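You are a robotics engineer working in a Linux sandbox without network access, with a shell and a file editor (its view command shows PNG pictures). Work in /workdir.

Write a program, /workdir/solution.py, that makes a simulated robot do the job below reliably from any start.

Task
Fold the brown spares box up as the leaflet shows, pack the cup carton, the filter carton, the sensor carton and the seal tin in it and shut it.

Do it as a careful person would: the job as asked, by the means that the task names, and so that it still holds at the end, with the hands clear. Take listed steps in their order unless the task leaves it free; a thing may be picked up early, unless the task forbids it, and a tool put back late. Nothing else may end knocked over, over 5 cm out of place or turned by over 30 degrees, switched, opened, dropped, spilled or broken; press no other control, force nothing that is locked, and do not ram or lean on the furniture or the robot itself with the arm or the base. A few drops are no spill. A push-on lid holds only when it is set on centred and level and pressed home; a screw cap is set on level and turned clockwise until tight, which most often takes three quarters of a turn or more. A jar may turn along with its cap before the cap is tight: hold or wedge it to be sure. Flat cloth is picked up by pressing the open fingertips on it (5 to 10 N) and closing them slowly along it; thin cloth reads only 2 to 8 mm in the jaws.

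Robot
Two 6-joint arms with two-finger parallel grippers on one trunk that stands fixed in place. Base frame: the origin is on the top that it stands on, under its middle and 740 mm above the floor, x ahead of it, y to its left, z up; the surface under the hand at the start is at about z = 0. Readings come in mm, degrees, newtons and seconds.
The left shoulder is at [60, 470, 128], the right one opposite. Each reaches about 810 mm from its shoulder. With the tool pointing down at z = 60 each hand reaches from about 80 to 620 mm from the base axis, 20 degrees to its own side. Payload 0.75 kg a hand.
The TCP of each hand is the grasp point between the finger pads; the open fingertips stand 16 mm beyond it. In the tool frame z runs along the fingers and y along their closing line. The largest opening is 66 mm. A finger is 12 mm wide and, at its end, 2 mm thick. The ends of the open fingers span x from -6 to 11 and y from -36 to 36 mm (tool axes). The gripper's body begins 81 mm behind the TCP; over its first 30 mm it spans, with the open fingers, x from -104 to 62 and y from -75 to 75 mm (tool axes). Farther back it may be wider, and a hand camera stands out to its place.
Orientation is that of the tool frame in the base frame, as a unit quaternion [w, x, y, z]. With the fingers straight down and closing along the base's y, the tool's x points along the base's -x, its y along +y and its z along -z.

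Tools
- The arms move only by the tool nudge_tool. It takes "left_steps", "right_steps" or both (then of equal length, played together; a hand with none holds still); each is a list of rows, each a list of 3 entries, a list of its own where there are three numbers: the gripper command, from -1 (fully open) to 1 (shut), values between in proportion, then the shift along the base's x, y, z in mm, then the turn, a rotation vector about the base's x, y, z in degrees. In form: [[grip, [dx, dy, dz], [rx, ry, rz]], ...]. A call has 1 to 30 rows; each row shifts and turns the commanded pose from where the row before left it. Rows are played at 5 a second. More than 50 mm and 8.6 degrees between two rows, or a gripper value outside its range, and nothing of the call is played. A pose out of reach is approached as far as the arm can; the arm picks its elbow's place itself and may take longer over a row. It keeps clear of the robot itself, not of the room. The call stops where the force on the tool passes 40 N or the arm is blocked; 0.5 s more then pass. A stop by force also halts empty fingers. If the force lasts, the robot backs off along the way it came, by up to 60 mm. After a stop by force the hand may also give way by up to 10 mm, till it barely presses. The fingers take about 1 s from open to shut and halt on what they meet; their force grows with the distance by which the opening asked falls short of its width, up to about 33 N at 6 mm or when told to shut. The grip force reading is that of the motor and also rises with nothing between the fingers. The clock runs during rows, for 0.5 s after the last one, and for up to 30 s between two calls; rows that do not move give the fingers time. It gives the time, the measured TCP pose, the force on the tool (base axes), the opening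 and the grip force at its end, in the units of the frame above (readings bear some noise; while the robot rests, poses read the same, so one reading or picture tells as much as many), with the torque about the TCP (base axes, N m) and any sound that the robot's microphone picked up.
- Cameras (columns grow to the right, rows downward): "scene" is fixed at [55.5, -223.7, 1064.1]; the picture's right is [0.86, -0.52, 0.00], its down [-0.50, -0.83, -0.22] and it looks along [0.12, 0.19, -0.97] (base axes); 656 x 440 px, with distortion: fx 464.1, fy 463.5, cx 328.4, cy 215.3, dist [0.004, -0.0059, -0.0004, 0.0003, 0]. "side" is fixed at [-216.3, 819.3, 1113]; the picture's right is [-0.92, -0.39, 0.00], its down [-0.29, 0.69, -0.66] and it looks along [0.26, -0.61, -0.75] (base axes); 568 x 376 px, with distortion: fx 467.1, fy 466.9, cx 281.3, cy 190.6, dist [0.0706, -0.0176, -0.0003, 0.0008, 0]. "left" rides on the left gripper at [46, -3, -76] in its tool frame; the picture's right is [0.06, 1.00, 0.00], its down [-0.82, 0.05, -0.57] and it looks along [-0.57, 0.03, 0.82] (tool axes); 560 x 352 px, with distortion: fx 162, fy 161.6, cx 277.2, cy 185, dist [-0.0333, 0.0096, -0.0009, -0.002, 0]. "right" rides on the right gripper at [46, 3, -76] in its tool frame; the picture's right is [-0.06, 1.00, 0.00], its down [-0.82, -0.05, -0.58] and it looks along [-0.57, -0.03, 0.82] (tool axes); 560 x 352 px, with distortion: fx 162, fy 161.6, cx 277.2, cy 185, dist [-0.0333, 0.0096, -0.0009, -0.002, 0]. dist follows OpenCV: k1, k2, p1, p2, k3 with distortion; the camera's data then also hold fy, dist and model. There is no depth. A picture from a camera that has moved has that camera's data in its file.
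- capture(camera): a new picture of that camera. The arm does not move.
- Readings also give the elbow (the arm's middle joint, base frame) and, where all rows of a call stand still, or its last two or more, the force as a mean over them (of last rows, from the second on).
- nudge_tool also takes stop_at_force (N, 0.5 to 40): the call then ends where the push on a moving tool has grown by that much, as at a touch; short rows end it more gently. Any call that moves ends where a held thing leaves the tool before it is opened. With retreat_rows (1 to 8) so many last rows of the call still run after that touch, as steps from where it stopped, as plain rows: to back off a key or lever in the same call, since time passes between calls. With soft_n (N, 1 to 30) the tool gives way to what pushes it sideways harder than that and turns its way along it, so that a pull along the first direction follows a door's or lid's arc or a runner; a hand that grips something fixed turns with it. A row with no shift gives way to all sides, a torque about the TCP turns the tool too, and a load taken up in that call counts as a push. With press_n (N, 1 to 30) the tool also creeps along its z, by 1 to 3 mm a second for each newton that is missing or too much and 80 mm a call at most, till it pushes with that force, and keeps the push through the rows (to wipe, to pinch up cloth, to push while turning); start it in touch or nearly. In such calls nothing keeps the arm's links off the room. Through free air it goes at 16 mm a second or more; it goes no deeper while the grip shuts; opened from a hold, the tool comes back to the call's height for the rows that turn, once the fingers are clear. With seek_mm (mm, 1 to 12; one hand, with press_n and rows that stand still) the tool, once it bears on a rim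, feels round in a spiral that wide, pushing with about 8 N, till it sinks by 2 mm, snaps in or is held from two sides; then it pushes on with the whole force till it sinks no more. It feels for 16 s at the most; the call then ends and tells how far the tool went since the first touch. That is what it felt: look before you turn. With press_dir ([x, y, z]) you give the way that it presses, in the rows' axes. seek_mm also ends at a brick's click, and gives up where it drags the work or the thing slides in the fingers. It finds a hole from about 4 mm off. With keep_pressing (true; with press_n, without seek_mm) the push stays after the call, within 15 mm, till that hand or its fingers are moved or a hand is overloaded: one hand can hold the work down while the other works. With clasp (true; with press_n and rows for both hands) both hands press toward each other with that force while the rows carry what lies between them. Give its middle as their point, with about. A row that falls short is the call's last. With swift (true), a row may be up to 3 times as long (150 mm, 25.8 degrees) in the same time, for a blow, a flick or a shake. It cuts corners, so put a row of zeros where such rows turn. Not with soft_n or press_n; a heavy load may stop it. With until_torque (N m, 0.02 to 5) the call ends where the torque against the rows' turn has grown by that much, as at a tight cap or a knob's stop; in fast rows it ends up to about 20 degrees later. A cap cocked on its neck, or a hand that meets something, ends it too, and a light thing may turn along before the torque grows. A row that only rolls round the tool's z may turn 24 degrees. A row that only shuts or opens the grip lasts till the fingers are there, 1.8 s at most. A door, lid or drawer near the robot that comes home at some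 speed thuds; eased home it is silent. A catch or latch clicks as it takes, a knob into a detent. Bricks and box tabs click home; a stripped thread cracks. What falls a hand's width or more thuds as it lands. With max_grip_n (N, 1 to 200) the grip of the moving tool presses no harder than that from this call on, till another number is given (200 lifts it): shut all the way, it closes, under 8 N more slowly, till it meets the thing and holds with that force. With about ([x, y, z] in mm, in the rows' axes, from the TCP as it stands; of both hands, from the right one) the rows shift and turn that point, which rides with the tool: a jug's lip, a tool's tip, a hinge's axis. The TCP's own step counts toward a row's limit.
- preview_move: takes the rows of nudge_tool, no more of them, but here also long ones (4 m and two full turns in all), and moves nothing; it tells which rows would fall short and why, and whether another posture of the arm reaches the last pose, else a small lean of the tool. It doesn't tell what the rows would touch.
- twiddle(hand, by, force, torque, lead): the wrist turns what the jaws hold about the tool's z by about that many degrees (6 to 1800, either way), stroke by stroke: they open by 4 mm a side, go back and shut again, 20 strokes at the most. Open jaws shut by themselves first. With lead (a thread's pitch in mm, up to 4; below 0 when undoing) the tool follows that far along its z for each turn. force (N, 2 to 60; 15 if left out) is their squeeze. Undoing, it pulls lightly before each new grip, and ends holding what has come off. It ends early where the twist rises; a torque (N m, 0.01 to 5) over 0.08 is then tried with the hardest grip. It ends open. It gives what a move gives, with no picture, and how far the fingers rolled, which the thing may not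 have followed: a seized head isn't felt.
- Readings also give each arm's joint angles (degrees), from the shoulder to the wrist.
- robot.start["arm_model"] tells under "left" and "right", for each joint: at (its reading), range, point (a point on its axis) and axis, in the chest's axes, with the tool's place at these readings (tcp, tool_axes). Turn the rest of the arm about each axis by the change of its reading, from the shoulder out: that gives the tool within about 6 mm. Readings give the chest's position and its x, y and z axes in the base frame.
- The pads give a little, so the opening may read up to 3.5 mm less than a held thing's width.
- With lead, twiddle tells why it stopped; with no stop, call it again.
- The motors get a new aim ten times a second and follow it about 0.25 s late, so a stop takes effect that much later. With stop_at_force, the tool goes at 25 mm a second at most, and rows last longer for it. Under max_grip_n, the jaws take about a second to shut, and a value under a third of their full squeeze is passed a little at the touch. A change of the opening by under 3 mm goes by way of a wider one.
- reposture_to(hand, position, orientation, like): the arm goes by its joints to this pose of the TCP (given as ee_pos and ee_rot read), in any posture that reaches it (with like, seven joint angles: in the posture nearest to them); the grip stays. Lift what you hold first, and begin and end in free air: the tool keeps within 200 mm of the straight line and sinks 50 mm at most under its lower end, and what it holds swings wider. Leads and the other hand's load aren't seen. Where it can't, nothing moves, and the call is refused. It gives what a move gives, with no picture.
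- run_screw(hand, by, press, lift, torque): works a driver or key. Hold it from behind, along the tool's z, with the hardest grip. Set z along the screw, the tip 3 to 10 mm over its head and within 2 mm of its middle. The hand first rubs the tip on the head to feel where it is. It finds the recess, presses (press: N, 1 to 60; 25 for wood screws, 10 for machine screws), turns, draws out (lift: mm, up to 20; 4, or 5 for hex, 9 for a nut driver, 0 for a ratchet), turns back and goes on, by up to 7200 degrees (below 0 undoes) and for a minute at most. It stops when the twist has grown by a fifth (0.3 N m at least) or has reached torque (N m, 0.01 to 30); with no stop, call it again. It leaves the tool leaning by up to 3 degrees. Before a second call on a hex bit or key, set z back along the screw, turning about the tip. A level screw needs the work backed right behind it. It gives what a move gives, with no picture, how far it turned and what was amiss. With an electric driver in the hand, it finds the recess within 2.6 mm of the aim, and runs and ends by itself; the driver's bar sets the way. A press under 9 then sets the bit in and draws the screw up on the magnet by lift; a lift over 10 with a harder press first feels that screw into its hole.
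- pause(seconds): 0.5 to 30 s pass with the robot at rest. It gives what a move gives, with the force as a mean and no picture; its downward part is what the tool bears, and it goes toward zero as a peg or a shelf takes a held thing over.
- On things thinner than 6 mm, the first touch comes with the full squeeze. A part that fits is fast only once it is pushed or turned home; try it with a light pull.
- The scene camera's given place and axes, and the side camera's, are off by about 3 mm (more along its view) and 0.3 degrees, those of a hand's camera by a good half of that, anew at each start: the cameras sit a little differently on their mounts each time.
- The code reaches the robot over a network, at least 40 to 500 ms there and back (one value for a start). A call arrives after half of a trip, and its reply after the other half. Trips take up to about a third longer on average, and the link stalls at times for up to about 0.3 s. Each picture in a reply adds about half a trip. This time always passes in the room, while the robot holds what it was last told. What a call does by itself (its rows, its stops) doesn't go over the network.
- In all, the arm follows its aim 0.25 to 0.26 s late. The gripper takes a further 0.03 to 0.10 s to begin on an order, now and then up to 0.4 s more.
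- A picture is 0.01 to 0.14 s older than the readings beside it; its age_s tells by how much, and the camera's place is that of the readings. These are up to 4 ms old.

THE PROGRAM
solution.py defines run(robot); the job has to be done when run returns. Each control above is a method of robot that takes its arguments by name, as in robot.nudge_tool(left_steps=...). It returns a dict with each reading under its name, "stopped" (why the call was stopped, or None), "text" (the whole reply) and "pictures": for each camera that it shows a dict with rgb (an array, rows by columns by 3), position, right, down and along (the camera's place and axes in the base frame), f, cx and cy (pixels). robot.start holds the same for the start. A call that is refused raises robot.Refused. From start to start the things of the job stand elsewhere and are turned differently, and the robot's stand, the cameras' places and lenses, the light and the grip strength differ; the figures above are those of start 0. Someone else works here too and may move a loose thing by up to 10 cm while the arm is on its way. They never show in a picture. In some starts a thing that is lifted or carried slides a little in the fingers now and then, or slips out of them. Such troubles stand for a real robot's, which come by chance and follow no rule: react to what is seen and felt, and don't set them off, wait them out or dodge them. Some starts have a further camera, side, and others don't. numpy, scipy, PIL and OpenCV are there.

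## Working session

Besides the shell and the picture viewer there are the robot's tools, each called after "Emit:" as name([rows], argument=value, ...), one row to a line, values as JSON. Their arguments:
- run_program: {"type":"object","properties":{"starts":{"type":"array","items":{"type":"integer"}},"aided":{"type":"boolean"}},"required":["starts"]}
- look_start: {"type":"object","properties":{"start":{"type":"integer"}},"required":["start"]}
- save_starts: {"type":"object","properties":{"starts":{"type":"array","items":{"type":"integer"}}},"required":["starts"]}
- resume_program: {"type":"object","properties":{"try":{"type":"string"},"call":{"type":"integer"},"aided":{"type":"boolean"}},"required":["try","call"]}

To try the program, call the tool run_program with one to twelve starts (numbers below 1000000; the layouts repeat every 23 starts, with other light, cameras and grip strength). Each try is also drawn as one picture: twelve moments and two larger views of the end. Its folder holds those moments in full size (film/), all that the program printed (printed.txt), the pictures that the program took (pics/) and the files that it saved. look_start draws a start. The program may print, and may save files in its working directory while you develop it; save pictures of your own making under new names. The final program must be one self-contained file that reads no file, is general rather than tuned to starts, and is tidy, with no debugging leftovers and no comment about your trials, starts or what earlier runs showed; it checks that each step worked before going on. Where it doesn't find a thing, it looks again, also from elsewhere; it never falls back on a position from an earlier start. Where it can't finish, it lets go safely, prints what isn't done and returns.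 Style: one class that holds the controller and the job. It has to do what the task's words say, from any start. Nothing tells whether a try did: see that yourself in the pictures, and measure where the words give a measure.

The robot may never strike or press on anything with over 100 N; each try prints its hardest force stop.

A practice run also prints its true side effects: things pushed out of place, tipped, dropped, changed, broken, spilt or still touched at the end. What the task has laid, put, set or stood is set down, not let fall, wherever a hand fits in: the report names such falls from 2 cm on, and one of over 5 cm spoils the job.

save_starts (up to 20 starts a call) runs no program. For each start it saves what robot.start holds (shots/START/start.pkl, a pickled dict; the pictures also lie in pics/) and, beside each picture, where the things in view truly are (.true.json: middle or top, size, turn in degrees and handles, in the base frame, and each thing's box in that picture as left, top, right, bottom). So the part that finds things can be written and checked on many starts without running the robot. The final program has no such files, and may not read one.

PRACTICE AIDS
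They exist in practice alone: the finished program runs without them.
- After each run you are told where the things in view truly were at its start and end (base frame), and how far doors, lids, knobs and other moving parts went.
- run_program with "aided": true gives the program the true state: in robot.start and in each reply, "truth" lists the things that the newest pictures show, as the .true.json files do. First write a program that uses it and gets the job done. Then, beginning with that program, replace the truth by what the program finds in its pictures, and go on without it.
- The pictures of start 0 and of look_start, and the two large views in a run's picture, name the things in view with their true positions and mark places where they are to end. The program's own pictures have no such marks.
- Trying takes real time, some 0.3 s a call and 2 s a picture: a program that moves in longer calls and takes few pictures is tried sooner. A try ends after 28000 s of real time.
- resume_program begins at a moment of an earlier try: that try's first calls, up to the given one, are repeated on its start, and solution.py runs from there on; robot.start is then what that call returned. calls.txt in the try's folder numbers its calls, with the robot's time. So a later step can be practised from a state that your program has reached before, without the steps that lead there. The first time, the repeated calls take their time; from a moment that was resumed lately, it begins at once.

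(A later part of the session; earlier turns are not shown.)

```bash
cd /workdir; cat src/d_room.py src/d_zseat.py
```

```text
    # ------------------------------------------------------------------ room to move

    def balls(self, hand, q, opening):
        """Middles and radii of balls that enclose a hand and its arm, the fingers' first."""
        position, rotation = self.tool(hand, q)
        shoulder, elbow, wrist = self.chain(hand, q)[2][1:4]
        own = self.hand_balls(opening)
        crank = shoulder + about(2, SIGN[hand] * q[0]) @ about(1, q[1]) @ [0.0, 0.0, 300.0]
        links = np.vstack([np.linspace(wrist, elbow, 7)[1:], np.linspace(crank, shoulder, 5)[:-1]])
        return np.vstack([position + own[:, :3] @ rotation.T, links]), np.concatenate([own[:, 3], np.full(len(links), 36.0)])

    @staticmethod
    def apart(one, other):
        """Least distance between the balls of the two arms, less what the robot itself keeps between them."""
        return (cdist(one[0], other[0]) - one[1][:, None] - other[1]).min() - 8.0

    def off_card(self, balls, frames):
        """Least distance of balls from these panels of the box."""
        least = np.inf
        for name, (shift, rotation) in frames.items():
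            local, corners = (balls[0] - shift) @ rotation, self.outline(name)
            sides = np.roll(corners, -1, 0) - corners
            beside = ((local[:, None, :2] - corners) * unit(sides[:, ::-1] * [1, -1])).sum(2).max(1)
            above = np.abs(local[:, 2] - CARD / 2) - CARD / 2
            least = min(least, (np.hypot(np.maximum(beside, 0.0), np.maximum(above, 0.0)) - balls[1]).min())
        return least

    def off_leaflet(self, points):
        """How far each of these points is from the leaflet."""
        if self.leaflet is None:
            return np.full(len(points), np.inf)
        local = (points - self.leaflet[0]) @ self.leaflet[1]
        return np.linalg.norm(local - np.clip(local, [-210.0, 0.0, -200.0], [210.0, 305.0, 0.0]), axis=1)

    def off_room(self, balls):
        """Least distance of an arm's balls from the wall, the camera's pole, the leaflet and, but for the fingers, the table and the spares."""
        middles, radii = balls
        pole = np.hypot(middles[:, 0], middles[:, 1])
        gaps = [590.0 + middles[:, 1], pole - 22.0, self.off_leaflet(middles),
                np.hypot(np.maximum(pole - 48.0, 0.0), np.maximum(middles[:, 2] - 35.0, 0.0))]
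        below = [middles[:, 2]] + [np.hypot(np.maximum(np.linalg.norm(middles[:, :2] - middle, axis=1) - 32.0, 0.0),
                                            np.maximum(middles[:, 2] - 26.0, 0.0)) for middle, _ in self.spares.values()]
        return min((np.min(gaps, 0) - radii).min(), (np.min(below, 0) - radii)[2 * len(FINGER):].min())

    def posture(self, hand, stop, anyway=False, near=UPRIGHT):
        """Joint readings for a stop; where it is out of reach None, unless they are wanted anyway."""
        position, rotation = self.place(*stop[:4])
        q = self.solve(hand, position, rotation, near)
        return q if anyway or self.within_reach(q) and np.linalg.norm(self.tool(hand, q)[0] - position) < 0.5 else None

    def swept(self, hand, stops):
        """The arm's balls at each of these stops and the room that it keeps; none where they cannot be reached one from the other."""
        swept, room, q = [], np.inf, None
        for stop in stops:
            before, q = q, self.posture(hand, stop, near=UPRIGHT if q is None else q)
            if q is None or before is not None and np.abs(q - before).max() > 2.5:
                return [], -np.inf
            swept.append(self.balls(hand, q, stop.opening))
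            room = min(room, self.off_room(swept[-1]), 2.0 * np.degrees(ENDS[5, 1] - np.abs(q[[3, 5]]).max()))
        return swept, room

    def travel(self, hand, q, opening=None):
        """Takes an arm to these joint readings by the shortest of a few ways that is clear of everything."""
        opening = self.grip[hand] if opening is None else opening
        other, frames = self.balls(OTHER[hand], self.joints[OTHER[hand]], self.width[OTHER[hand]]), self.frames()

        def room(posture):
            balls = self.balls(hand, posture, opening)
            return min(self.apart(balls, other), self.off_room(balls), self.off_card(balls, frames), balls[0][:, 2].min())

        def moved(posture, back, shift):
            position, rotation = self.chain(hand, posture)[:2]
            return self.inverse(hand, position - back * rotation[:, 2] + shift, rotation, posture)

        start, chance = self.goal[hand], np.random.default_rng(0)
        ways = [[]] + [[moved(start, a, [0, 0, b]), moved(q, c, [0, 0, d])] for a, b, c, d in (
            (0, 40, 0, 40), (0, 0, 80, 0), (80, 0, 0, 0), (0, 90, 0, 0), (0, 0, 0, 90), (60, 0, 80, 0), (0, 90, 0, 90), (0, 150, 0, 150))]
        for count in range(150):
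            ends = [moved(end, chance.uniform(0, 120), chance.uniform([-70, -70, 0], [70, 70, 120])) for end in (start, q)]
            middle = np.append(REST[:3], ends[count % 2][3:]) + chance.normal(0.0, 0.15, 6)
            ways.append([ends[0], middle, ends[1]] if count % 3 == 2 else ends)
        wanted, best = min(18.0, room(start) - 1.0, room(q) - 1.0), (-np.inf, None)
        ends_clear = self.within_reach(start) and self.within_reach(q)
        for way in filter(lambda way: all(map(self.within_reach, way)), ways):
            legs, least = list(zip([start] + way, way + [q])), np.inf
            for posture in chance.permutation([a + (b - a) * share for a, b in legs for share in
                                               np.linspace(0.0, 1.0, int(np.abs(b - a) @ [22, 22, 22, 8, 8, 5]) + 2)]):
                least = min(least, room(posture) if posture[2] < 2.2 or self.within_reach(posture) or not ends_clear else -20.0)
                if least <= best[0]:
                    break
            best = max(best, (least, legs), key=lambda entry: entry[0])
            if least >= wanted:
                break
        if best[0] < min(room(start) - 1.0, -3.0):
            raise Trouble(f"no clear way for the {self.real(hand)} arm")
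        self.pushing[hand] = np.zeros(3)
        self.play({hand: [(posture, opening, np.zeros(3)) for a, b in best[1] for posture in self.swing(hand, a, b)]}, True)

    # ------------------------------------------------------------------ holding the box down

    def let_go(self, hand):
        """Takes a hand off the card that it holds down."""
        if hand in self.holding:
            stop = self.holding.pop(hand)
            stop = stop._replace(point=self.fingertip(hand))
            self.move(hand, [stop, stop._replace(point=stop.point + [0.0, 0.0, 8.0])], 4.0)
            self.move(hand, [stop._replace(point=stop.point + [0.0, 0.0, 8.0] - 55.0 * stop.rotation[:, 2])], 25.0, True)

    def set_down(self, hand):
        """Puts back on the table what a hand has lifted, if it still has hold of it."""
        stops = self.way_down.pop(hand, None)
        if stops and self.gripping(hand):
            self.move(hand, stops, 6.0)

    def gripping(self, hand):
        return self.width[hand] > self.grip[hand] + 0.6

    def release(self, hand, opening=30.0):
        """Opens the fingers where they are and draws them back."""
        stop = self.here(hand, opening)
        self.move(hand, [stop, stop], max_grip_n=200)
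        self.move(hand, [stop._replace(point=stop.point - 55.0 * stop.rotation[:, 2])], 20.0, True)

    def withdraw(self, hand, waist=52.0):
        self.let_go(hand)
        self.travel(hand, np.array([np.radians(waist), *REST[1:5], np.clip(self.goal[hand][5], -1.6, 1.6)]))

    def off_shapes(self, balls, shapes):
        """Least distance of an arm, but for its fingertips, from the walls of the box in each of these shapes."""
        keep = np.arange(len(balls[1])) % len(FINGER) + np.arange(len(balls[1])) // (2 * len(FINGER)) * 9 > 0
        walls = [{name: frame for name, frame in self.frames(self.shaped(shape)).items() if frame[1][2, 2] < 0.99} for shape in shapes]
        return min(self.off_card((balls[0][keep], balls[1][keep]), frames) for frames in walls)

    def homeward(self, hand, spot, tilt, swing, roll):
        """Orientation of a tool over a spot whose body leans toward the arm's foot, or by the swing to one side of it."""
        origin, yaw = self.box_pose()
        home = yaw.T @ ([60.0, -470.0 * SIGN[hand], 0.0] - origin)
        bearing = np.degrees(np.arctan2(home[1] - spot[1], home[0] - spot[0]))
        return turn([0, 0, bearing + swing]) @ turn([0, tilt, 0]) @ turn([0, 0, roll - swing]) @ turn([180, 0, 0])

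    def holds(self, hand, spots, shapes):
        """Ways in which a hand can press on one of these spots with its shut fingers: (stop, balls, room)."""
        found, flat = [], {name: frame for name, frame in self.frames(local=True).items() if frame[1][2, 2] > 0.99}
        spots = [spot for spot in spots if self.off_card((np.array([[*spot, CARD]]), np.zeros(1)), flat) < 3.0]
        for spot, tilt, swing, roll in product(spots, (15, 25, 35), (0, -40, 40), (0, -45, 45, -90, 90, -135, 135)):
            stop = Stop(np.array([*spot, CARD + 0.1 * tilt]), self.homeward(hand, spot, tilt, swing, roll), 0, 0.0)
            swept, room = self.swept(hand, [stop._replace(point=stop.point - 60.0 * stop.rotation[:, 2]), stop])
            if swept:
                found.append((stop, swept[1], min(room, self.off_shapes(swept[0], [{}]), self.off_shapes(swept[1], shapes))))
        return found

    def choose(self, hand, plans, spots, shapes):
        """The key of the first plan with ample room, else of that with the most, and the other hand's hold for it if it needs a new one."""
        helper, options = OTHER[hand], []
        for key, plan in plans.items():
            swept, room = self.swept(hand, plan)
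            if swept:
                room = min(room, 3.0 * self.off_card(swept[0], self.frames()))
                options.append((key, tuple(map(np.concatenate, zip(*swept))), room))

        def best(holds):
            return max(((min(room, hold_room, self.apart(balls, hold_balls), 20.0) - 2.0 * np.log1p(rank), key, stop)
                        for rank, (key, balls, room) in enumerate(options) for stop, hold_balls, hold_room in holds),
                       key=lambda entry: entry[0], default=(-np.inf, None, None))

        room, key, stop = best([(None, self.balls(helper, self.joints[helper], self.width[helper]), np.inf)])
        if spots and not (helper in self.holding and room > 8.0 and cdist([self.fingertip(helper)[:2]], spots).min() < 12.0):
            room, key, stop = best(self.holds(helper, spots, shapes))
        self.log("choose", hand, np.round(room), key, stop and stop.point[:2])
        if room < -5.0:
            raise Trouble(f"the {self.real(hand)} hand has no room for its work")
        return key, stop

    def hold(self, hand, stop, force=22.0):
        """Presses the card down with the shut fingers and stays there."""
        self.let_go(hand)
        self.travel(hand, self.posture(hand, stop._replace(point=stop.point - 60.0 * stop.rotation[:, 2]), True), 0.0)
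        self.move(hand, [stop._replace(point=stop.point + [0.0, 0.0, 8.0])], 20.0)
        self.move(hand, [stop, stop._replace(push=(0.0, 0.0, -force))], 4.0)
        self.holding[hand] = stop

    def prepare(self, hand, plan, options=((1,), (-1,)), spots=(), shapes=({},)):
        """Picks among a plan's options, has the other hand hold the card down at one of the spots, goes to
        the plan's start and looks from there. Gives the plan's stops for what it saw."""
        if spots:
            self.make_room(hand, [plan(*option) for option in options])
        option, hold = self.choose(hand, {option: plan(*option) for option in options}, spots, shapes)
        if hold:
            self.withdraw(hand)
            self.hold(OTHER[hand], hold)
        self.let_go(hand)
        first = plan(*option)[0]
        self.travel(hand, self.posture(hand, first, True), first.opening)
        if self.look(hand) > 25.0:
            raise Trouble("the box has moved")
        return plan(*option)

    def check_grip(self, hand, what, width=CARD):
        """Makes sure that the jaws hold something of this width."""
        if not max(width - 4.5, 0.6) < self.width[hand] < width + 4.0:
            raise Trouble(f"the {self.real(hand)} hand does not hold the {what}")

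    # ------------------------------------------------------------------ getting ready

    def begin(self):
        """Finds out which way the blank lies, and takes over the arms where they stand."""
        pictures = self.robot.start["pictures"]
        share, pose = self.find_box([self.view_of(name, pictures[name]) for name in self.fixed])
        self.mirrored = bool(np.cos(np.radians(pose[2])) < 0.0)
        self.read(self.robot.start)
        views = [self.view_of(name, pictures[name]) for name in self.fixed]
        self.assume({"box": self.find_box(views)[1]})
        self.find_leaflet(views[:1])
        for hand in HANDS:
            self.reposture(hand, self.joints[hand] - np.radians([0.0, 2.0, 0.0, 0.0, 0.0, 0.0]))
        self.park()
        views = [self.capture(name) for name in self.fixed]
        share, pose = self.find_box(views)
        if share < 0.4 or abs(pose[2]) > 90.0:
            raise Trouble("the flat blank is not to be seen")
        self.assume({"box": pose})
        self.fit(views)
        self.survey(views)

    def park(self):
        """Swings both arms aside, the one that is farther in first."""
        for hand in sorted(HANDS, key=lambda hand: -self.goal[hand][0]):
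            self.withdraw(hand, 20.0)

    def survey(self, views):
        """Finds the leaflet and the spares in the fixed cameras' pictures."""
        self.find_leaflet(views[:1])
        for name in SPARES:
            share, middle, yaw = self.find_spare(name, views, np.array([170.0, -170.0]), 320.0)
            if share > 0.35:
                self.spares[name] = (middle, yaw)

    def calibrate(self, hand):
        """Looks at the blank from a few postures, to learn where the hand truly is for its readings."""
        views = []
        for u, tilt, roll in ((0.0, 25, 75), (50.0, 8, 0), (20.0, 20, -75), (20.0, 30, 20)):
            spot = (u, 20.0 - 80.0 * SIGN[hand])
            stop = Stop(np.array([*spot, 125.0]), self.homeward(hand, spot, tilt, 0, roll), 0, OPENING)
            if len(views) < 3 and self.swept(hand, [stop])[1] > 25.0:
                self.travel(hand, self.posture(hand, stop), OPENING)
                views.append(self.capture(hand))
                self.see_fingers(views[-1])
        self.withdraw(hand, 20.0)
        if not views or self.look() > 10.0:
            raise Trouble("the blank could not be looked at from near by")
        kept = (self.state, self.cover)
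        self.fit(views, (30, 22, 15, 10, 6, 4, 3, 2))
        if self.mismatch(views) > 0.04:
            self.state, self.cover = kept
            raise Trouble(f"the {self.real(hand)} hand's pictures do not suit the blank")

    def gaps(self, corners, pose):
        """How far these corners of the box would stay, at a pose, from the pole, the tray and the leaflet."""
        points = corners @ about(2, np.radians(pose[2])).T + [*pose[:2], 0.0]
        gaps = [np.hypot(points[:, 0], points[:, 1]).min() - 50.0]
        gaps += [np.linalg.norm(points[:, :2] - middle, axis=1).min() - 55.0
                 for name, (middle, _) in self.spares.items() if name not in self.packed and not self.in_berth(name)]
        return np.array(gaps + [self.off_leaflet(points).min()])

    def seat(self, stage):
        """The pose near the best one for a stage of the work that leaves room to the things around."""
        best, yaws = SEATS[stage]
        corners = np.array([[*corner, 0.0] for name in PANELS for corner in self.outline(name)])
        if self.clicks:
            corners = corners[(corners[:, 1] > 69.0) | (np.abs(corners[:, :2]) < [97.0, 72.0]).all(1)]

        def cost(pose):
            return 6.0 * np.square(np.maximum(18.0 - self.gaps(corners, pose), 0.0)).sum() + self.offset(pose, np.array(best)) ** 2

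        return min(map(np.array, product(np.arange(175.0, 221.0, 5.0), best[1] + np.arange(-15.0, 21.0, 5.0), yaws)), key=cost)

    def make_room(self, hand, plans):
        """Where all of these plans are cramped, brings the box to the nearest pose that gives one of them room."""
        start, best = self.state[SLOT["box"]].copy(), (0.0, None)
        corners = self.placed(self.frames(local=True))[0]

        def room(pose):
            self.assume({"box": pose})
            return max(self.swept(hand, plan)[1] for plan in plans)

        if room(start) > 4.0:
            return
        shifts = product(range(-24, 25, 12), range(-30, 31, 15), range(-15, 26, 5))
        for pose in sorted((start + shift for shift in shifts), key=lambda pose: self.offset(pose, start)):
            if best[0] < 16.0 and pose[0] < 222.0 and self.gaps(corners, pose).min() > 6.0 and room(pose - [0, 0, 2.5]) > best[0]:
                best = max(best, (min(room(pose - [0, 0, 2.5]), room(pose + [0, 0, 2.5])), pose), key=lambda entry: entry[0])
        self.assume({"box": start})
        self.log("make_room", start, best)
        if best[1] is not None:
            self.bring_box(best[1], 6.0)

    def slide_blank(self, target):
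        """Presses on the blank with both hands and slides it to a pose."""
        start, ways = self.state[SLOT["box"]].copy(), []
        for hand, spots in (("left", product((60.0, 0.0), (220.0, 160.0, 100.0, 50.0))), ("right", product((40.0,), (-150.0, -95.0, -45.0, 0.0)))):
            holds = self.holds(hand, spots, [{}])
            self.assume({"box": target})
            ends = [self.swept(hand, [stop, stop._replace(point=stop.point - 60.0 * stop.rotation[:, 2])])[1] for stop, _, _ in holds]
            self.assume({"box": start})
            ways.append([(stop, balls, min(room, end)) for (stop, balls, room), end in zip(holds, ends) if min(room, end) > 0.0])
        room, *stops = max(((min(left[2], right[2], self.apart(left[1], right[1]), 15.0) + 0.01 * (left[0].point[1] - right[0].point[1]),
                             left[0], right[0]) for left, right in product(*ways)), key=lambda entry: entry[0], default=(-np.inf,))
        self.log("slide", np.round(room), [stop.point for stop in stops])
        if room < 0.0:
            return
        for hand, stop in zip(HANDS, stops):
            self.hold(hand, stop, 17.0)
        for pose in np.linspace(start, target, int(self.offset(start, target) / 25.0) + 2)[1:]:
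            before = [self.place(*stop[:4])[0] for stop in stops]
            self.assume({"box": pose})
            ways = [self.box_pose()[1].T @ unit(self.place(*stop[:4])[0] - old) for stop, old in zip(stops, before)]
            self.move_both(*[stop._replace(push=5.0 * way - [0.0, 0.0, 17.0]) for stop, way in zip(stops, ways)], 6.0)
        for hand in HANDS:
            self.let_go(hand)

    def draw_box(self, target):
        """Pinches the front wall and draws the box to a pose."""
        def plan(closing):
            pinch = Stop(np.array([0.0, -68.2, 28.0]), lean(0, 0, [0, closing, 0]), 0, 0.0)
            return [pinch._replace(point=pinch.point + [0.0, 0.0, 50.0], opening=34.0), pinch._replace(opening=34.0), pinch]

        self.withdraw("left")
        stops = self.prepare("right", plan)
        self.move("right", stops[1:2], 15.0, True)
        self.move("right", stops[2:] * 4)
        self.check_grip("right", "front wall", 10.0)
        self.assume({"box": target})
        self.move("right", stops[2:], 9.0)
        self.release("right", 34.0)

    def bring_box(self, target, tolerance):
        """Brings the box to a pose, unless it is as near to it as the tolerance."""
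        for limit in (tolerance, min(tolerance + 4.0, 11.0), 14.0):
            if self.offset(self.state[SLOT["box"]], target) < limit:
                return
            (self.draw_box if self.clicks else self.slide_blank)(target)
            self.loosen(box=[8.0, 8.0, 4.0])
            self.look("right")
        if self.offset(self.state[SLOT["box"]], target) > 25.0:
            raise Trouble("the box does not slide into place")
```

```bash
cd /workdir; cat src/e_fold.py src/f_lid.py
```

```text
    # ------------------------------------------------------------------ folding

    def angle(self, name):
        return float(self.state[SLOT[name][0]])

    def assume(self, angles):
        for name, angle in angles.items():
            self.state[SLOT[name]] = angle

    def shaped(self, angles):
        """The state with the creases at these angles."""
        state = self.state.copy()
        for crease, angle in angles.items():
            state[SLOT[crease]] = angle
        return state

    def carried(self, name, stop, angles):
        """A stop given on the flat blank, taken along by a panel when the creases stand at these angles."""
        shift, rotation = self.frames(self.shaped(angles), local=True)[name]
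        return stop._replace(point=shift + rotation @ stop.point, rotation=rotation @ stop.rotation,
                             push=rotation @ stop.push)

    def insist(self, hand, stop, most=16.0):
        """Leads the command on until the fingertip has got to a stop against the card's spring."""
        lead = np.zeros(3)
        for _ in range(3):
            short = stop.point - self.fingertip(hand, stop.finger)
            if np.linalg.norm(short) > 1.5:
                lead += 0.9 * short
                lead *= min(1.0, most / np.linalg.norm(lead))
                self.move(hand, [stop._replace(point=stop.point + lead)], 4.0)

    def enter_slit(self, inner):
        """Feels for the slit beside a back ear with the inner finger, stepping it out by the jaws alone. Gives the stop at which it sank in."""
        s, opening, card = np.sign(inner.point[0]), inner.opening, CARD + 1.0
        for count, u in enumerate(99.0 + np.array([0.0, -1.3, 1.3, -2.6, 2.6, 0.0, -3.9, 3.9, 0.0])):
            above = inner._replace(point=np.array([inner.point[0] + s * (inner.opening - opening) / 2, inner.point[1], card + 6.0]), opening=opening)
            self.move("left", [above] * 3 + [above._replace(point=above.point - [0.0, 0.0, 7.0], push=(0.0, 0.0, -7.0))], 3.0)
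            tip = self.fingertip("left", inner.finger)
            self.log("  peck", tip, round(card, 1), self.width["left"])
            if count and tip[2] < card - 1.3:
                return inner._replace(point=np.array([*tip[:2], card - CARD - 1.0]), opening=opening, push=(0.0, 0.0, -6.0))
            card = card if count else tip[2]
            self.move("left", [above], 3.0)
            opening = np.clip(opening + 2.0 * (s * tip[0] - u), 48.0, OPENING)
        raise Trouble("the finger did not find the slit beside the ear")

    def start_side(self, sign):
        """Pinches a side's back ear across its width and rolls the side up with it."""
        name, s = "side" + sign, float(sign + "1")

        def plan(closing):
            inner = Stop(np.array([94.0 * s, 95.0, 12.0]), lean(-5 * s, 0, [closing, 0, 0]), -closing * s, OPENING)
            held = Stop(np.array([121.2 * s, 95.0, -0.5]), lean(0, 0, [closing, 0, 0]), 0, 30.0)
            loose = Stop(np.array([124.0 * s, 95.0, 2.0]), held.rotation, 0, 52.0)
            return ([inner._replace(point=inner.point + [0.0, 0.0, 35.0]), inner]
                    + [self.carried(name, held, {name: angle}) for angle in (10, 20, 30, 40, 48, 55)]
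                    + [self.carried(name, loose._replace(point=loose.point + [0, 0, z]), {name: 55}) for z in (0, 8, 30)])

        stops = self.prepare("left", plan, spots=[(-20.0 * s, -20.0), (0.0, -40.0), (0.0, -60.0)])
        self.move("left", stops[1:2], free=True)
        down = self.enter_slit(stops[1])
        level = down._replace(rotation=turn([0, (5.0 + 0.8 * np.sin(2.0 * self.tries)) * s, 0]) @ down.rotation, opening=46.0)
        pinch = level._replace(point=down.point + [22.0 * s, 0.0, 0.4], finger=0, opening=30.0)
        self.move("left", [down._replace(opening=down.opening / 2 + 24.0), down._replace(opening=48.0), level] + [pinch] * 5, 3.0, max_grip_n=25)
        self.check_grip("left", "ear", 42.3)
        self.move("left", stops[2:8], 5.0)
        self.wait(3)
        self.move("left", stops[8:], max_grip_n=200)
        self.assume({name: 27.0})
        self.look("left", doubtful=[name])
        if self.angle(name) < 14.0:
            raise Trouble("the side did not come up")

    def fold_side(self, sign):
        """Pushes a side far over the floor and holds it there, so that it springs back to upright."""
        name, s = "side" + sign, float(sign + "1")

        def plan(closing, v):
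            def pushing(angle, lift=0.0):
                edge = self.carried(name, Stop(np.array([(144.7 if angle < 82 else 134.7) * s, v, 0.0]), np.eye(3), 0, 0), {name: angle}).point
                below = min(10.0, edge[2] - 2.0) * (angle < 82) * np.array([0.14 * s, 0.0, 1.0])
                return Stop(edge - below + [0.0, 0.0, lift], lean(8 * s, 10, [closing, 0, 0]), closing * s,
                            np.interp(angle, [30, 90], [OPENING, 24.0]))
            first = pushing(np.clip(self.angle(name), 20.0, 75.0))
            first = first._replace(point=first.point + [6.0 * s, 0.0, 0.0])
            return ([first._replace(point=first.point + [0.0, 0.0, 45.0]), first]
                    + [pushing(angle) for angle in (45, 60, 75, 90, 105, 120, 133, 145) if angle > self.angle(name)]
                    + [pushing(angle) for angle in (125, 105, 85, 72)] + [pushing(72, 40.0)])

        if self.angle(name) < 14.0:
            self.start_side(sign)
        stops = self.prepare("left", plan, list(product((1, -1), (25.0, 45.0))), [(-20.0 * s, -20.0), (0.0, -40.0), (0.0, -60.0)])
        self.move("left", stops[1:2], 15.0, True)
        self.move("left", stops[2:-5], 5.0)
        self.insist("left", stops[-6])
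        self.wait(6)
        self.move("left", stops[-5:], 10.0)
        self.assume({name: 85.0, "front ear" + sign: -8.0, "back ear" + sign: -8.0})
        self.loosen(**{f"{end} ear{sign}": [5.0] for end in ("front", "back")})
        self.look("left", doubtful=[name])
        if self.angle(name) < 76.0:
            raise Trouble("the side does not stay up")

    def twist(self, hand, name, stops, rest):
        """Pinches a panel at the third stop, takes it round to the tenth, holds it there and lets it spring back."""
        self.move(hand, stops[1:2], 15.0, True)
        self.move(hand, stops[2:3] * 4)
        self.check_grip(hand, name.strip("+-"))
        self.move(hand, stops[3:10], 9.0)
        self.wait(6)
        self.check_grip(hand, name.strip("+-"))
        self.move(hand, stops[10:], 12.0)
        self.assume({name: rest})
        self.loosen(**{name: [4.0]})

    def fold_ear(self, end, sign):
        """Pinches an ear of an upright side from above and twists it well past square."""
        name, side = f"{end} ear{sign}", "side" + sign
        s, t = float(sign + "1"), 1.0 if end == "back" else -1.0
        hand = "left" if end == "back" else "right"

        def plan(ahead, closing, tilt):
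            def at(angle, opening, out=0.0):
                rotation = aim([-s, -tilt * t, 0.0], np.array([0, 0, closing]))
                stop = Stop(np.array([(121.0 + out) * s, (100.5 - 10.0 * tilt) * t, 1.5]), rotation, 0, opening)
                return self.carried(name, stop, {name: angle, side: 88.0})
            now = self.angle(name)
            return ([at(now, 30.0 + ahead / 3, out)._replace(rotation=at(now + ahead, 0.0).rotation) for out in (50.0, 0.0)]
                    + [at(angle, 0.0) for angle in np.linspace(now + ahead, 138, 8)]
                    + [at(110, 0.0), at(82, 0.0), at(82, 18.0), at(82, 18.0, 50.0)])

        spots = [(u * s, -v * t) for u in (-55.0, 0.0) for v in (20.0, 55.0)] + [(0.0, -100.0 * t), (0.0, -150.0 * t)]
        self.twist(hand, name, self.prepare(hand, plan, list(product((0.0, 24.0, 36.0), (1, -1), (0.0, 0.2))), spots), 79.0)

    @staticmethod
    def tipped(stop, pivot, angle):
        """A stop turned about a line across the box that lies on the table at this y."""
        rotation, pivot = turn([angle, 0.0, 0.0]), np.array([0.0, pivot, 0.0])
        return stop._replace(point=pivot + rotation @ (stop.point - pivot), rotation=rotation @ stop.rotation)

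    def tip_box(self, hand, pivot, angle):
        """Pinches a side and tips the box by it. Setting it down again leaves the hand holding it on the table."""
        def plan(closing):
            pinch = Stop(np.array([96.5, 17.0, 23.0]), lean(0, -29 * SIGN[hand], [closing, 0, 0]), 0, 0.0)
            above = pinch._replace(point=pinch.point - 55.0 * pinch.rotation[:, 2], opening=30.0)
            return [above, pinch._replace(opening=30.0), pinch, self.tipped(pinch, pivot, angle)]

        stops = self.prepare(hand, plan, [(SIGN[hand],), (-SIGN[hand],)])
        self.move(hand, stops[1:2], 15.0, True)
        self.move(hand, stops[2:3] * 4)
        self.check_grip(hand, "side")
        self.way_down[hand] = [stops[2], stops[2]._replace(push=(0.0, 0.0, -18.0))]
        self.move(hand, stops[3:], 8.0)
        self.check_grip(hand, "side")

    def front_plan(self, closing, u=50.0):
        """One finger lifts the front from below and rolls the inner wall over; the other then backs the front wall."""
        def at(front, over, reach, tilt, opening=None, push=(0.0, 0.0, 0.0), gap=0.0):
            inner = max(min(over / 2, 12.0), over - 96.0)
            angles = {"front": front, "rim": over - inner, "inner": inner}
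            tip = self.carried("inner", Stop(np.array([u, -126.7 - reach, 0.0]), np.eye(3), 0, 0.0), angles).point
            if opening is None:
                opening = (tip[1] + 73.0 + gap) / np.cos(np.radians(tilt))
            return Stop(tip, lean(0, -tilt, [0, closing, 0]), closing, opening, push)

        under = Stop(np.array([u, -150.0, 7.0]), lean(0, -38, [0, closing, 0]), closing, 0.0)
        rising = [at(front, 22, 45.3, 38, 0.0) for front in (22, 32, 42)]
        return ([under._replace(point=under.point + [0.0, -45.0, 40.0]), under._replace(point=under.point + [0.0, -15.0, 8.0]), under]
                + [stop._replace(point=stop.point + [0.0, 10.0, -24.0]) for stop in rising]
                + [at(55, 16, 24, 38, 0.0), at(70, 16, 31, 38, 20.0), at(84, 18, 36, 38, 50.0), at(89, 50, 37, 38, 64.0, (0, 2, -2)),
                   at(90, 85, 37, 36, None, (0, 3, -6)), at(90, 108, 37, 24, None, (0, 3, -8)),
                   at(89, 125, 37, 14, None, (0, -3, -9), 5.0), at(89, 142, 37, 6, None, (0, -6, -7), 4.0),
                   at(89, 155, 37, 0, None, (0, -6, -3), 2.0)])

    def fold_front(self):
        """Tips the blank up to get a finger under the front, then folds the front wall over the ears."""
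        if self.clicks:
            return
        self.withdraw("left")
        stops = self.prepare("right", self.front_plan)
        self.tip_box("left", 292.0, -9.0)
        self.move("right", stops[1:3], 10.0, True)
        self.set_down("left")
        self.move("right", stops[3:6], 6.0)
        self.assume({name: max(self.angle(name), angle) for name, angle in (("front", 42.0), ("rim", 11.0), ("inner", 10.0), ("side+", 89.0))})
        self.look("right", doubtful=["front"])
        if self.angle("front") < 25.0:
            raise Trouble("the finger did not get under the front")
        self.assume({"front": 52.0, "rim": 46.0, "inner": 38.0})
        for stop in stops[6:]:
            self.move("right", [stop], 6.0)
        self.move("right", [self.here("right", self.grip["right"])], 4.0)
        self.release("left", 20.0)
        self.withdraw("left")
        self.lock_front(stops[0].finger)
        self.assume({"front": 89.5, "rim": 82.0, "inner": 97.0, "side-": 89.0, "front ear+": 90.0, "front ear-": 90.0})
        self.move("right", [self.here("right", OPENING)._replace(point=self.fingertip("right") + [0.0, -25.0, 25.0])], 15.0, True)
        self.loosen(box=[6.0, 6.0, 3.0])
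        self.look("right")

    def lock_front(self, closing):
        """Squeezes the foot of the inner wall to the front wall, so that its tabs slide to their slots, then strokes and presses them in."""
        def at(opening, height, push=0.0, tilt=0.0):
            point = np.array([u, outer + max(opening, 9.0) / 2, height])
            return Stop(point, lean(0, tilt, [0, closing, 0]), 0, opening, (0.0, 0.0, push))

        u, outer, _ = self.fingertip("right", -closing)
        self.move("right", [at(self.grip["right"], 7.0, -6.0)], 3.0)
        self.move("right", [at(opening, 7.0) for opening in np.arange(24.0, -1.0, -4.0).repeat(2)] + [at(0.0, 7.0)] * 3)
        for _ in range(3):
            if self.width["right"] > 10.5:
                self.move("right", [at(0.0, 9.0, 3.0, -12.0), at(0.0, 7.0)], 3.0)
        self.check_grip("right", "folded front wall", 8.0)
        outer = self.fingertip("right", -closing)[1]
        for height, squeeze in ((7.0, 11), (24.0, 11), (16.0, 15), (24.0, 19)):
            if not self.clicks:
                if height > 7.0:
                    self.move("right", [self.here("right", 15.0)] * 2 + [at(15.0, height)], 6.0)
                self.move("right", [at(0.0, height)] * 5, max_grip_n=squeeze)
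                self.move("right", [at(0.0, height - 3.5, -11.0)] * 2, 2.0)
        loose = self.here("right", 18.0)
        self.move("right", [loose] * 3 + [loose._replace(point=at(4.0, 62.0).point)] + [at(4.0, 62.0)] * 2, 8.0, max_grip_n=200)
        self.move("right", [at(4.0, 51.0)] + [at(4.0, 50.5, -10.0)] * 2 + [at(4.0, 62.0)], 3.0)
        if not self.clicks:
            raise Trouble("the tabs of the inner wall did not click")

    # ------------------------------------------------------------------ the lid

    def raise_back(self):
        """Tips the box forward to get at the flap, then pulls the back wall up by it."""
        def plan(closing):
            def at(back, lid, flap, opening=0.0, away=0.0, pull=0.0):
                rotation = aim([0.0, -1.0, 0.0], np.array([0, 0, closing]))
                stop = Stop(np.array([50.0, 266.0 + away, 1.5]), rotation, 0, opening, (0.0, pull, 0.0))
                return self.carried("flap", stop, {"back": back, "lid": lid, "flap": flap})
            first = [self.tipped(at(self.angle("back") - 1.0, self.angle("lid") - 1.0, self.angle("flap") + 22.0, opening, away), -72.0, 15.0)
                     for opening, away in ((OPENING, 60.0), (OPENING, 0.0), (0.0, 0.0))]
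            return (first + [at(12, 14, 12)] + [at(*angles, pull=5.0) for angles in ((19, 22, 6), (30, 28, 6), (45, 30, 6), (62, 30, 0), (78, 30, -8))]
                    + [at(60, 24, 4), at(44, 16, 0), at(44, 16, 0, 40.0), at(44, 16, 0, 40.0, 60.0)])

        if self.angle("back") > 24.0:
            return
        for sign in "+-" if self.tries % 2 else "":
            self.fold_ear("back", sign)
        self.withdraw("right")
        stops = self.prepare("left", plan)
        self.tip_box("right", -72.0, 15.0)
        self.move("left", stops[1:2], 10.0, True)
        self.move("left", stops[2:3] * 4)
        self.check_grip("left", "flap")
        self.set_down("right")
        self.move("left", stops[3:9], 8.0)
        self.wait(6)
        self.check_grip("left", "flap")
        self.move("left", stops[9:], 12.0)
        self.assume({"back": 37.0, "lid": 14.0})
        self.release("right")
        self.look("left", doubtful=["back", "lid", "flap"])
        if self.angle("back") < 24.0:
            raise Trouble("the back wall does not stay up")

    def behind_lid(self, closing, across, back, lid, away=0.0):
        """The upper finger bears on the lid; as the lid comes down, the lower one comes to lie on the back wall."""
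        lever = max(np.interp(lid, [30.0, 66.0], [38.0, 58.0]), (60.0 - 48.0 * np.sin(np.radians(back))) / np.sin(np.radians(np.clip(back + lid, 30.0, 90.0))))
        tip = self.carried("lid", Stop(np.array([0.0, 119.5 + lever, -1.0]), np.eye(3), 0, 0.0), {"back": back, "lid": lid}).point
        rise, run = tip[2] - 40.0, 72.0 - tip[1]
        tilt = min(np.interp(back + lid, [60.0, 110.0], [54.0, 45.0]), np.degrees(np.arctan2(rise, run)))
        opening = np.clip(rise / np.sin(np.radians(tilt)), 56.0, 64.0)
        return Stop(tip + [0.0, away, 0.0], lean(across, tilt, [0, -closing, 0]), closing, opening)

    def back_plan(self, closing, across):
        """Pushes the back wall up against the ears."""
        back, lid = self.angle("back"), self.angle("lid")
        return ([self.behind_lid(closing, across, back, lid, away) for away in (50.0, 10.0)]
                + [self.behind_lid(closing, across, angle, lid) for angle in np.linspace(back, 92.0, 5)])

    def square_back(self):
        stops = self.prepare("left", self.back_plan, LEANS, [(u, -20.0) for u in (-30.0, 0.0, 30.0)],
                             [{"back": 90.0, "lid": self.angle("lid") + 8.0}])
        self.move("left", stops[1:], 8.0)
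        self.wait(6)
        self.move("left", stops[-2::-1], 12.0)
        self.assume({"back": 44.0})
        self.look("left", doubtful=["back", "lid"])
        if self.angle("back") < 30.0:
            raise Trouble("the back wall does not stay up")

    def fold_wing(self, sign):
        """Twists a wing past square by its top corner, then presses it nearly flat on the lid between the fingers."""
        name, s = "wing" + sign, float(sign + "1")
        spots = [(u, v) for u in (-30.0, 0.0, 30.0) for v in (0.0, 25.0)]

        def twisting(closing, tilt):
            rotation = aim([-s * np.sin(np.radians(tilt)), -np.cos(np.radians(tilt)), 0.0], np.array([0, 0, closing]))

            def at(angle, opening, back=0.0):
                return self.carried(name, Stop(np.array([116.0 * s, 213.0, 1.5]) - back * rotation[:, 2], rotation, 0, opening), {name: angle})
            now = self.angle(name)
            return ([at(now, 45.0, 55.0), at(now, 45.0), at(now, 0.0)] + [at(angle, 0.0) for angle in np.linspace(now, 143, 8)[1:]]
                    + [at(110, 0.0), at(82, 0.0), at(82, 22.0), at(82, 22.0, 50.0)])

        def pressing(closing, tilt):
            def at(angle, extra=0.0, back=0.0):
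                half = np.radians(90.0 - angle / 2)
                inward, across = np.array([-s * np.cos(half), 0.0, np.sin(half)]), np.array([s * np.sin(half), 0.0, np.cos(half)])
                rotation = aim(np.sin(np.radians(tilt)) * inward - [0.0, np.cos(np.radians(tilt)), 0.0], closing * across)
                reach = 30.0 - 6.0 * np.cos(np.radians(tilt)) * np.cos(half)
                point = np.array([92.0 * s, 208.0, 1.5]) + inward * (27.0 * np.cos(half) - 4.0) - back * rotation[:, 2]
                return self.carried("lid", Stop(point, rotation, 0, min(2 * reach * np.sin(half) + 3.0 + extra, OPENING)), {})
            now = self.angle(name)
            return ([at(now, 16.0, 48.0), at(now, 16.0)] + [at(angle) for angle in np.linspace(now, 168, 8)]
                    + [at(130, 4.0), at(100, 14.0), at(100, 14.0, 46.0)])

        if self.angle(name) < 74.0:
            self.twist("left", name, self.prepare("left", twisting, list(product((1, -1), (28, 36, 45))), spots), 83.0)
        stops = self.prepare("left", pressing, list(product((1, -1), (33, 42))), spots)
        self.move("left", stops[1:2], 15.0, True)
        self.move("left", stops[2:10], 7.0)
        self.wait(7)
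        self.move("left", stops[10:], 12.0)
        self.assume({name: 95.0})
        self.look("left", doubtful=[name])
        if self.angle(name) < 89.0:
            raise Trouble("a wing does not stay square")

    def fold_flap(self):
        """Twists the flap a little past square. It keeps enough spring to hold the shut lid."""
        def plan(closing, tilt):
            rotation = aim([np.sin(np.radians(tilt)), -np.cos(np.radians(tilt)), 0.0], np.array([0, 0, closing]))

            def at(angle, opening, away=0.0):
                give = np.interp(angle, [60.0, 105.0], [0.0, 5.0])
                stop = Stop(np.array([40.0, 268.0, 1.5]) - away * rotation[:, 2], rotation, 0, opening)
                return self.carried("flap", stop, {"flap": angle, "back": self.angle("back") - give, "lid": self.angle("lid") - give})
            now = self.angle("flap")
            return ([at(now, 50.0, 48.0), at(now, 50.0), at(now, 0.0)] + [at(angle, 0.0) for angle in np.linspace(now, 110, 8)[1:]]
                    + [at(85, 0.0), at(62, 0.0), at(62, 24.0), at(62, 24.0, 42.0)])

        spots = [(u, v) for u in (-30.0, 0.0, 30.0) for v in (-20.0, 10.0)]
        self.twist("left", "flap", self.prepare("left", plan, list(product((1, -1), (40, 25, -25, -40))), spots), 61.0)
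        self.look("left", doubtful=["flap"])
        if self.angle("flap") < 48.0:
            raise Trouble("the flap does not stay bent")

    def on_flap(self, closing, across, lid, flap, away=0.0):
        """The shut fingers on the outer face of the flap."""
        tip = self.carried("flap", Stop(np.array([0.0, 280.0, -1.0]), np.eye(3), 0, 0.0), {"back": 89.0, "lid": lid, "flap": flap}).point
        rotation = lean(across, -45, [0, closing, 0])
        return Stop(tip - away * rotation[:, 2], rotation, 0, 0.0)

    def shut(self):
        """Pushes the lid most of the way down against a backstop, tucks the flap in and presses the lid home."""
        def backstop(closing, across):
            stop = Stop(np.array([0.0, -75.5, 28.0]), lean(across, -42, [closing, 0, 0]), 0, 50.0)
            return [stop._replace(point=stop.point + shift) for shift in ([0.0, -45.0, 38.0], [0.0, -10.0, 0.0], 0.0)]

        def lowering(*option):
            return self.back_plan(*option) + [self.behind_lid(*option, 91.0, lid) for lid in (25, 40, 52, 60, 65, 70, 74, 78, 81, 85, 89)
                                            if lid > min(self.angle("lid"), 64.0)]

        def tucking(*option):
            lid, flap = self.angle("back") + self.angle("lid") - 90.0, self.angle("flap")
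            return ([self.on_flap(*option, lid, flap, away) for away in (45.0, 5.0)]
                    + [self.on_flap(*option, lid, angle) for angle in np.linspace(flap + 5.0, 123.0, 6)]
                    + [self.on_flap(*option, angle, 123.0) for angle in (69, 73, 77, 79)]
                    + [self.on_flap(*option, 79, 123.0, away) for away in (14.0, 45.0)])

        self.withdraw("left")
        brace = self.prepare("right", backstop, LEANS)
        self.move("right", brace[1:], 8.0, True)
        stops = self.prepare("left", lowering, LEANS)
        self.move("left", stops[1:-6], 7.0)
        self.assume({"back": 90.5, "lid": 65.5, "back ear+": 90.0, "back ear-": 90.0})
        self.move("right", brace[1::-1], 12.0, True)
        tuck = self.prepare("right", tucking, LEANS)
        self.move("right", tuck[1:2], 8.0, True)
        self.move("right", tuck[2:8], 3.0)
        for left, right in zip(stops[-6:-2], tuck[8:12]):
            self.move_both(left, right, 3.0)
        self.move("left", stops[-2:-1], 3.0)
        self.move("right", tuck[12:], 4.0)
        self.move("left", stops[-1:], 3.0)
        self.wait(4)
        self.move("left", [stops[-1]._replace(point=stops[-1].point + shift, opening=OPENING) for shift in ([0.0, 3.0, 10.0], [0.0, 25.0, 70.0])], 6.0)
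        self.assume({"back": 88.5, "lid": 92.0, "flap": 88.0})
        self.look("left", "right", doubtful=["lid", "flap"])
        if self.angle("back") + self.angle("lid") < 168.0 or self.angle("flap") < 65.0:
            raise Trouble("the lid is not shut")
        above, home = (tuck[-1]._replace(point=np.array([0.0, -42.0, height])) for height in (80.0, 50.0))
        self.move("right", [above], 12.0, True)
        self.move("right", [home, home._replace(push=(0.0, 0.0, -8.0))], 4.0)
        self.wait(4)
        height = self.fingertip("right")[2]
        self.move("right", [above], 6.0)
        if height > 62.0:
            raise Trouble("the lid does not go home")
```

```bash
cd /workdir; cat dev.py mk.py; cat show.py | head -50
```

```text
import pickle, numpy as np, time, sys, glob, os, cv2, copy, traceback
from PIL import Image
np.set_printoptions(precision=1,suppress=True,linewidth=200)
def source(parts=None):
    return ''.join(open(f).read() for f in sorted(glob.glob('/workdir/src/*.py')))
import types; sys.modules['job']=types.ModuleType('job'); G=sys.modules['job'].__dict__
SRC=globals().get('FROZEN') or source()
exec(compile(SRC,'<job>','exec'),G); globals().update({k:v for k,v in G.items() if not k.startswith('__') and k!='run'})
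import linecache; linecache.cache['<job>']=(len(SRC),None,SRC.splitlines(True),'<job>')
TN={'front':'front wall','rim':'wall top','inner':'inner wall','back':'back wall','lid':'lid','flap':'lid flap'}
for s,n in (('+','right'),('-','left')): TN.update({'side'+s:n+' side','front ear'+s:n+' front ear','back ear'+s:n+' back ear','wing'+s:n+' lid wing'})
def where():
    f=sys._getframe(); out=[]
    while f:
        if f.f_code.co_filename=='<job>' and f.f_code.co_name not in ('run','attempt','play','<listcomp>'): out.append((f.f_code.co_name,f.f_lineno-f.f_code.co_firstlineno))
        f=f.f_back
    return out[::-1]
def packed(r):
    r=dict(r); r['pictures']={n:{**p,'rgb':cv2.imencode('.png',np.ascontiguousarray(p['rgb']),[cv2.IMWRITE_PNG_COMPRESSION,1])[1]} for n,p in r.get('pictures',{}).items()}; return r
def unpacked(r):
    r=dict(r); r['pictures']={n:{**p,'rgb':cv2.imdecode(p['rgb'],1) if p['rgb'].ndim<3 else p['rgb']} for n,p in r.get('pictures',{}).items()}; return r
class Rec:
    def __init__(s,robot):
        s.robot=robot; s.start=robot.start; s.Refused=robot.Refused; s.f=open('log.pkl','wb'); s.n=0; s.last=robot.start; s.job=None; s.time=robot.start.get('time_s',0)
        s.keep=getattr(robot,'mock',0) is not True
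        pickle.dump(('start',{},packed(robot.start),None,[]),s.f)
    def __getattr__(s,n):
        def f(**k):
            r=getattr(s.robot,n)(**k); s.n+=1; s.last=r
            if 'time_s' in r: s.time=r['time_s']
            if r.get('stopped') and s.job: s.job.log('STOP',r['stopped'][:110],where()[:3])
            if s.keep: pickle.dump((n,k,packed(r),s.job.snap() if s.job else None,where()),s.f); s.f.flush()
            return r
        return f
def readlog(d):
    out=[]
    with open(d+'/log.pkl','rb') as f:
        while True:
            try: out.append(pickle.load(f))
            except (EOFError,pickle.UnpicklingError): return out
def truth_of(r,mirrored=False):
    T={t['name']:t for t in r.get('truth',[])}; out={}
    for k,n in TN.items():
        if mirrored: k=k.translate(str.maketrans('+-','-+'))
        if 'brown spares box '+n in T: out[k]=T['brown spares box '+n]['now']
    if 'brown spares box' in T:
        b=T['brown spares box']; out['box']=[b['centre'][0],b['centre'][1],b['yaw'],b['tilt'],b['centre'][2]]
        if mirrored: out['box'][1]*=-1; out['box'][2]=(360-b['yaw'])%360-180
    return out
def short(k): return k.replace('front ear','fe').replace('back ear','be').replace('side','s').replace('wing','w')
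class Dev(BoxJob):
    def __init__(s,robot,record=True):
        s.out=open('out.txt','a') if record else sys.stdout
        super().__init__(Rec(robot) if record else robot)
        s.first=0; s.last_step=99
        if record: s.robot.job=s; open('src.txt','w').write(SRC)
    def log(s,*a): print(f'[{getattr(s.robot,"n",0)}]',*a,file=s.out,flush=True)
    def snap(s): return {k:v for k,v in s.__dict__.items() if k not in ('robot','out','edges','first','last_step') and not callable(v)}
    def truth(s): return truth_of(s.robot.last,s.mirrored)
    def errors(s):
        t=s.truth(); b=t.pop('box',None)
        return (f"dbox {s.state[SLOT['box']]-b[:3]} " if b else '')+' '.join(f'{short(k)} {s.angle(k):.0f}/{v:.0f}' for k,v in t.items() if abs(v-s.angle(k))>3.5)
    def steps(s): return list(super().steps())[s.first:s.last_step]
    def attempt(s,stage,step,arguments,creases):
        i=[x[2:4] for x in BoxJob.steps(s)].index((step,arguments))
        pickle.dump((s.robot.n,s.snap()),open(f'ck_{i}.pkl','wb')); s.index=i
        s.log('STEP',i,step.__name__,*arguments,'t',round(s.robot.time),'box',s.state[SLOT['box']])
        super().attempt(stage,step,arguments,creases)
        t=s.truth()
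        if creases and t: s.log('  done',' '.join(f'{short(k)} {s.angle(k):.0f}/{t.get(k,np.nan):.0f}' for k in creases))
    def look(s,*hands,doubtful=()):
        before={h:s.fingertip(h) for h in hands}; t0=time.process_time(); moved=super().look(*hands,doubtful=doubtful)
        s.log('  look',*[f'{h[0]} {s.fingertip(h)-before[h]}' for h in hands],f'moved {moved:.0f} cpu {time.process_time()-t0:.1f}',s.errors())
        return moved
    def resume(s,run,step,last=99):
        n,d=pickle.load(open(glob.glob(f'/workdir/runs/{run}*/ck_{step}.pkl')[0],'rb')); s.__dict__.update(d); s.robot.n=n; s.first=step; s.last_step=last; s.index=step-1
        open('first.txt','w').write(str(n)); s.begin=lambda:None; return s
    def load(s,run,call):
        e=entry(run,call); s.__dict__.update(e[3]); s.robot.n=call; open('first.txt','w').write(str(call))
        if 'time_s' in e[2]: s.read(e[2])
        return s
    def run(s):
        try: super().run()
        except Exception: s.log('CRASH',traceback.format_exc()); print('crash')
        s.log('END t',round(s.robot.time),s.errors())
    def st(s,h,f=0,tag=''):
        t=s.truth(); b=t.pop('box',None); o=s.__dict__.setdefault('_told',{})
        ch=' '.join(f"{short(k)}={v:.0f}" for k,v in t.items() if abs(v-o.get(k,0))>1.4); o.update({k:v for k,v in t.items() if abs(v-o.get(k,0))>1.4})
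        s.log(tag,h[0],'tip',s.fingertip(h,f),'F',s.force[h].round(),'w',s.width[h],'box',b and [int(x) for x in b[:4]],ch)
    def draw(s,view,state=None):
        im=view['rgb'].clip(0,255).astype(np.uint8).copy()
        e=s.seen_edges(view,s.state if state is None else state)
        for p,b in zip(e['pixels'],e['behind']):
            if b>.99: im[int(round(p[1])),int(round(p[0]))]=(0,0,255)
        return im
def grid(ims,cols,path,scale=1):
    h=max(i.shape[0] for i in ims); w=max(i.shape[1] for i in ims)
    o=np.zeros(((len(ims)+cols-1)//cols*h,cols*w,3),np.uint8)
    for k,i in enumerate(ims): o[k//cols*h:k//cols*h+i.shape[0],k%cols*w:k%cols*w+i.shape[1]]=i
    if scale!=1: o=cv2.resize(o,None,fx=scale,fy=scale,interpolation=cv2.INTER_CUBIC if scale>1 else cv2.INTER_AREA)
    Image.fromarray(o).save(path)
class Fake:
    def __init__(s,start): s.start=start; s.last=start; s.n=0
def shot(n): return pickle.load(open(f'/workdir/shots/{n}/start.pkl','rb'))
def lastrun(k=1): return sorted(glob.glob('/workdir/runs/*'))[-k]
def rundir(run): return sorted(glob.glob(f'/workdir/runs/{run}*'))[0]
Z=np.zeros(3); A=np.array
def hull_points(opening):
    secs=[(16,-2.6,9.4,0,2),(8,-6,11.5,0,4.5),(0,-9,14,.5,7.5),(-20,-17,17,2,16),(-40,-28,27,4,26),(-75,-28,27,5,27)]
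    P=[]
    for z in np.arange(16,-76,-4.):
        c=[np.interp(-z,[-s[0] for s in secs],[s[k] for s in secs]) for k in range(1,5)]
        for x in np.linspace(c[0],c[1],5):
            for y in (c[2],(c[2]+c[3])/2,c[3]): P+=[(x,opening/2+y,z),(x,-opening/2-y,z)]
    n=len(P)
    for lo,hi in (((-40,-75,-105),(35,75,-75)),((40,-12,-95),(62,12,-73)),((-120,-25,-148),(-40,25,-100)),((-38,-38,-230),(38,38,-105))):
        P+=[(x,y,z) for x in np.linspace(lo[0],hi[0],6) for y in np.linspace(lo[1],hi[1],11) for z in np.linspace(lo[2],hi[2],4)]
    return np.array(P),n
def panel_gaps(j,pts,state=None):
    out={}
    for name,(sh,R) in j.frames(state,local=True).items():
        l=(pts-sh)@R; c=j.outline(name); s=np.roll(c,-1,0)-c; n=unit(np.stack([s[:,1],-s[:,0]],1))
        d=np.maximum(((l[:,None,:2]-c)*n).sum(2).max(1),0); e=np.maximum(np.abs(l[:,2]-1.5)-1.5,0); out[name]=np.hypot(d,e)
    return out
def first_of(d): return int(open(d+'/first.txt').read()) if os.path.exists(d+'/first.txt') else 0
def entry(run,call):
    d=rundir(run); e=readlog(d)[call-first_of(d)]; return e[:2]+(unpacked(e[2]),)+e[3:]
def job_at(e,start=None):
    """a controller as it was just after the call of this log entry"""
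    j=Dev.__new__(Dev); j.out=sys.stdout; j.robot=Fake(e[2]); j.edges=j.edge_points(); j.clicks=0; j.__dict__.update(copy.deepcopy(e[3]))
    if 'left_ee_pos' in e[2]: j.read(e[2])
    return j
"""python3 mk.py ['body of run(robot)' | - ] : dev solution with the sources frozen in"""
import sys,glob
src=''.join(open(f).read() for f in sorted(glob.glob('/workdir/src/*.py')))
body=sys.argv[1] if len(sys.argv)>1 else 'Dev(robot).run()'
tail=sys.stdin.read() if body=='-' else 'def run(robot):\n    '+body+'\n'
open('/workdir/solution.py','w').write("import os; os.environ['OMP_NUM_THREADS']='1'; os.environ['OPENBLAS_NUM_THREADS']='1'\nFROZEN="+repr(src)+'\n'+open('/workdir/dev.py').read()+'\n'+tail)
compile(open('/workdir/solution.py').read(),'s','exec')
"""python3 show.py RUN FIRST LAST [finger] : calls of a run"""
import sys; from dev import *
d=rundir(sys.argv[1]); L=readlog(d); f=first_of(d); a,b=int(sys.argv[2]),int(sys.argv[3]); fin=int(sys.argv[4]) if len(sys.argv)>4 else 0
told={}
for c in range(max(a-1,f+1),min(b+1,f+len(L))):
    e=L[c-f]
    if e[0]=='capture' or e[3] is None: continue
    j=job_at(e); t=truth_of(e[2],j.mirrored); bx=t.pop('box',None)
    ch=' '.join(f'{short(k)}={v:.0f}' for k,v in t.items() if abs(v-told.get(k,0))>1.4); told.update({k:v for k,v in t.items() if abs(v-told.get(k,0))>1.4})
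    if c<a: continue
    o,Y=j.box_pose(); line=f"{c} {'.'.join(f'{n}{l}' for n,l in e[4] if n not in ('move','attempt'))[-34:]} "
    for h in HANDS:
        if j.real(h)+'_steps' in e[1] or e[0]=='pause' and 0:
            p,R=j.tool(h,j.goal[h]); g=Y.T@(p+R@(TIP+[0,fin*j.width[h]/2,0])-o)
            line+=f"{h[0]} {j.fingertip(h,fin)} err{(j.fingertip(h,fin)-g).round().astype(int)} F{(Y.T@j.force[h]).round().astype(int)} w{j.width[h]} "
    print(' '.join((line+(f'box{np.round(bx[:4]).astype(int)} ' if bx else '')+ch+(' STOP' if e[2].get('stopped') else '')+(' CLICK' if 'click' in e[2]['text'] else '')+(' THUD' if 'thud' in e[2]['text'] else '')).split()).replace('[ ','[').replace(' ]',']'))
```

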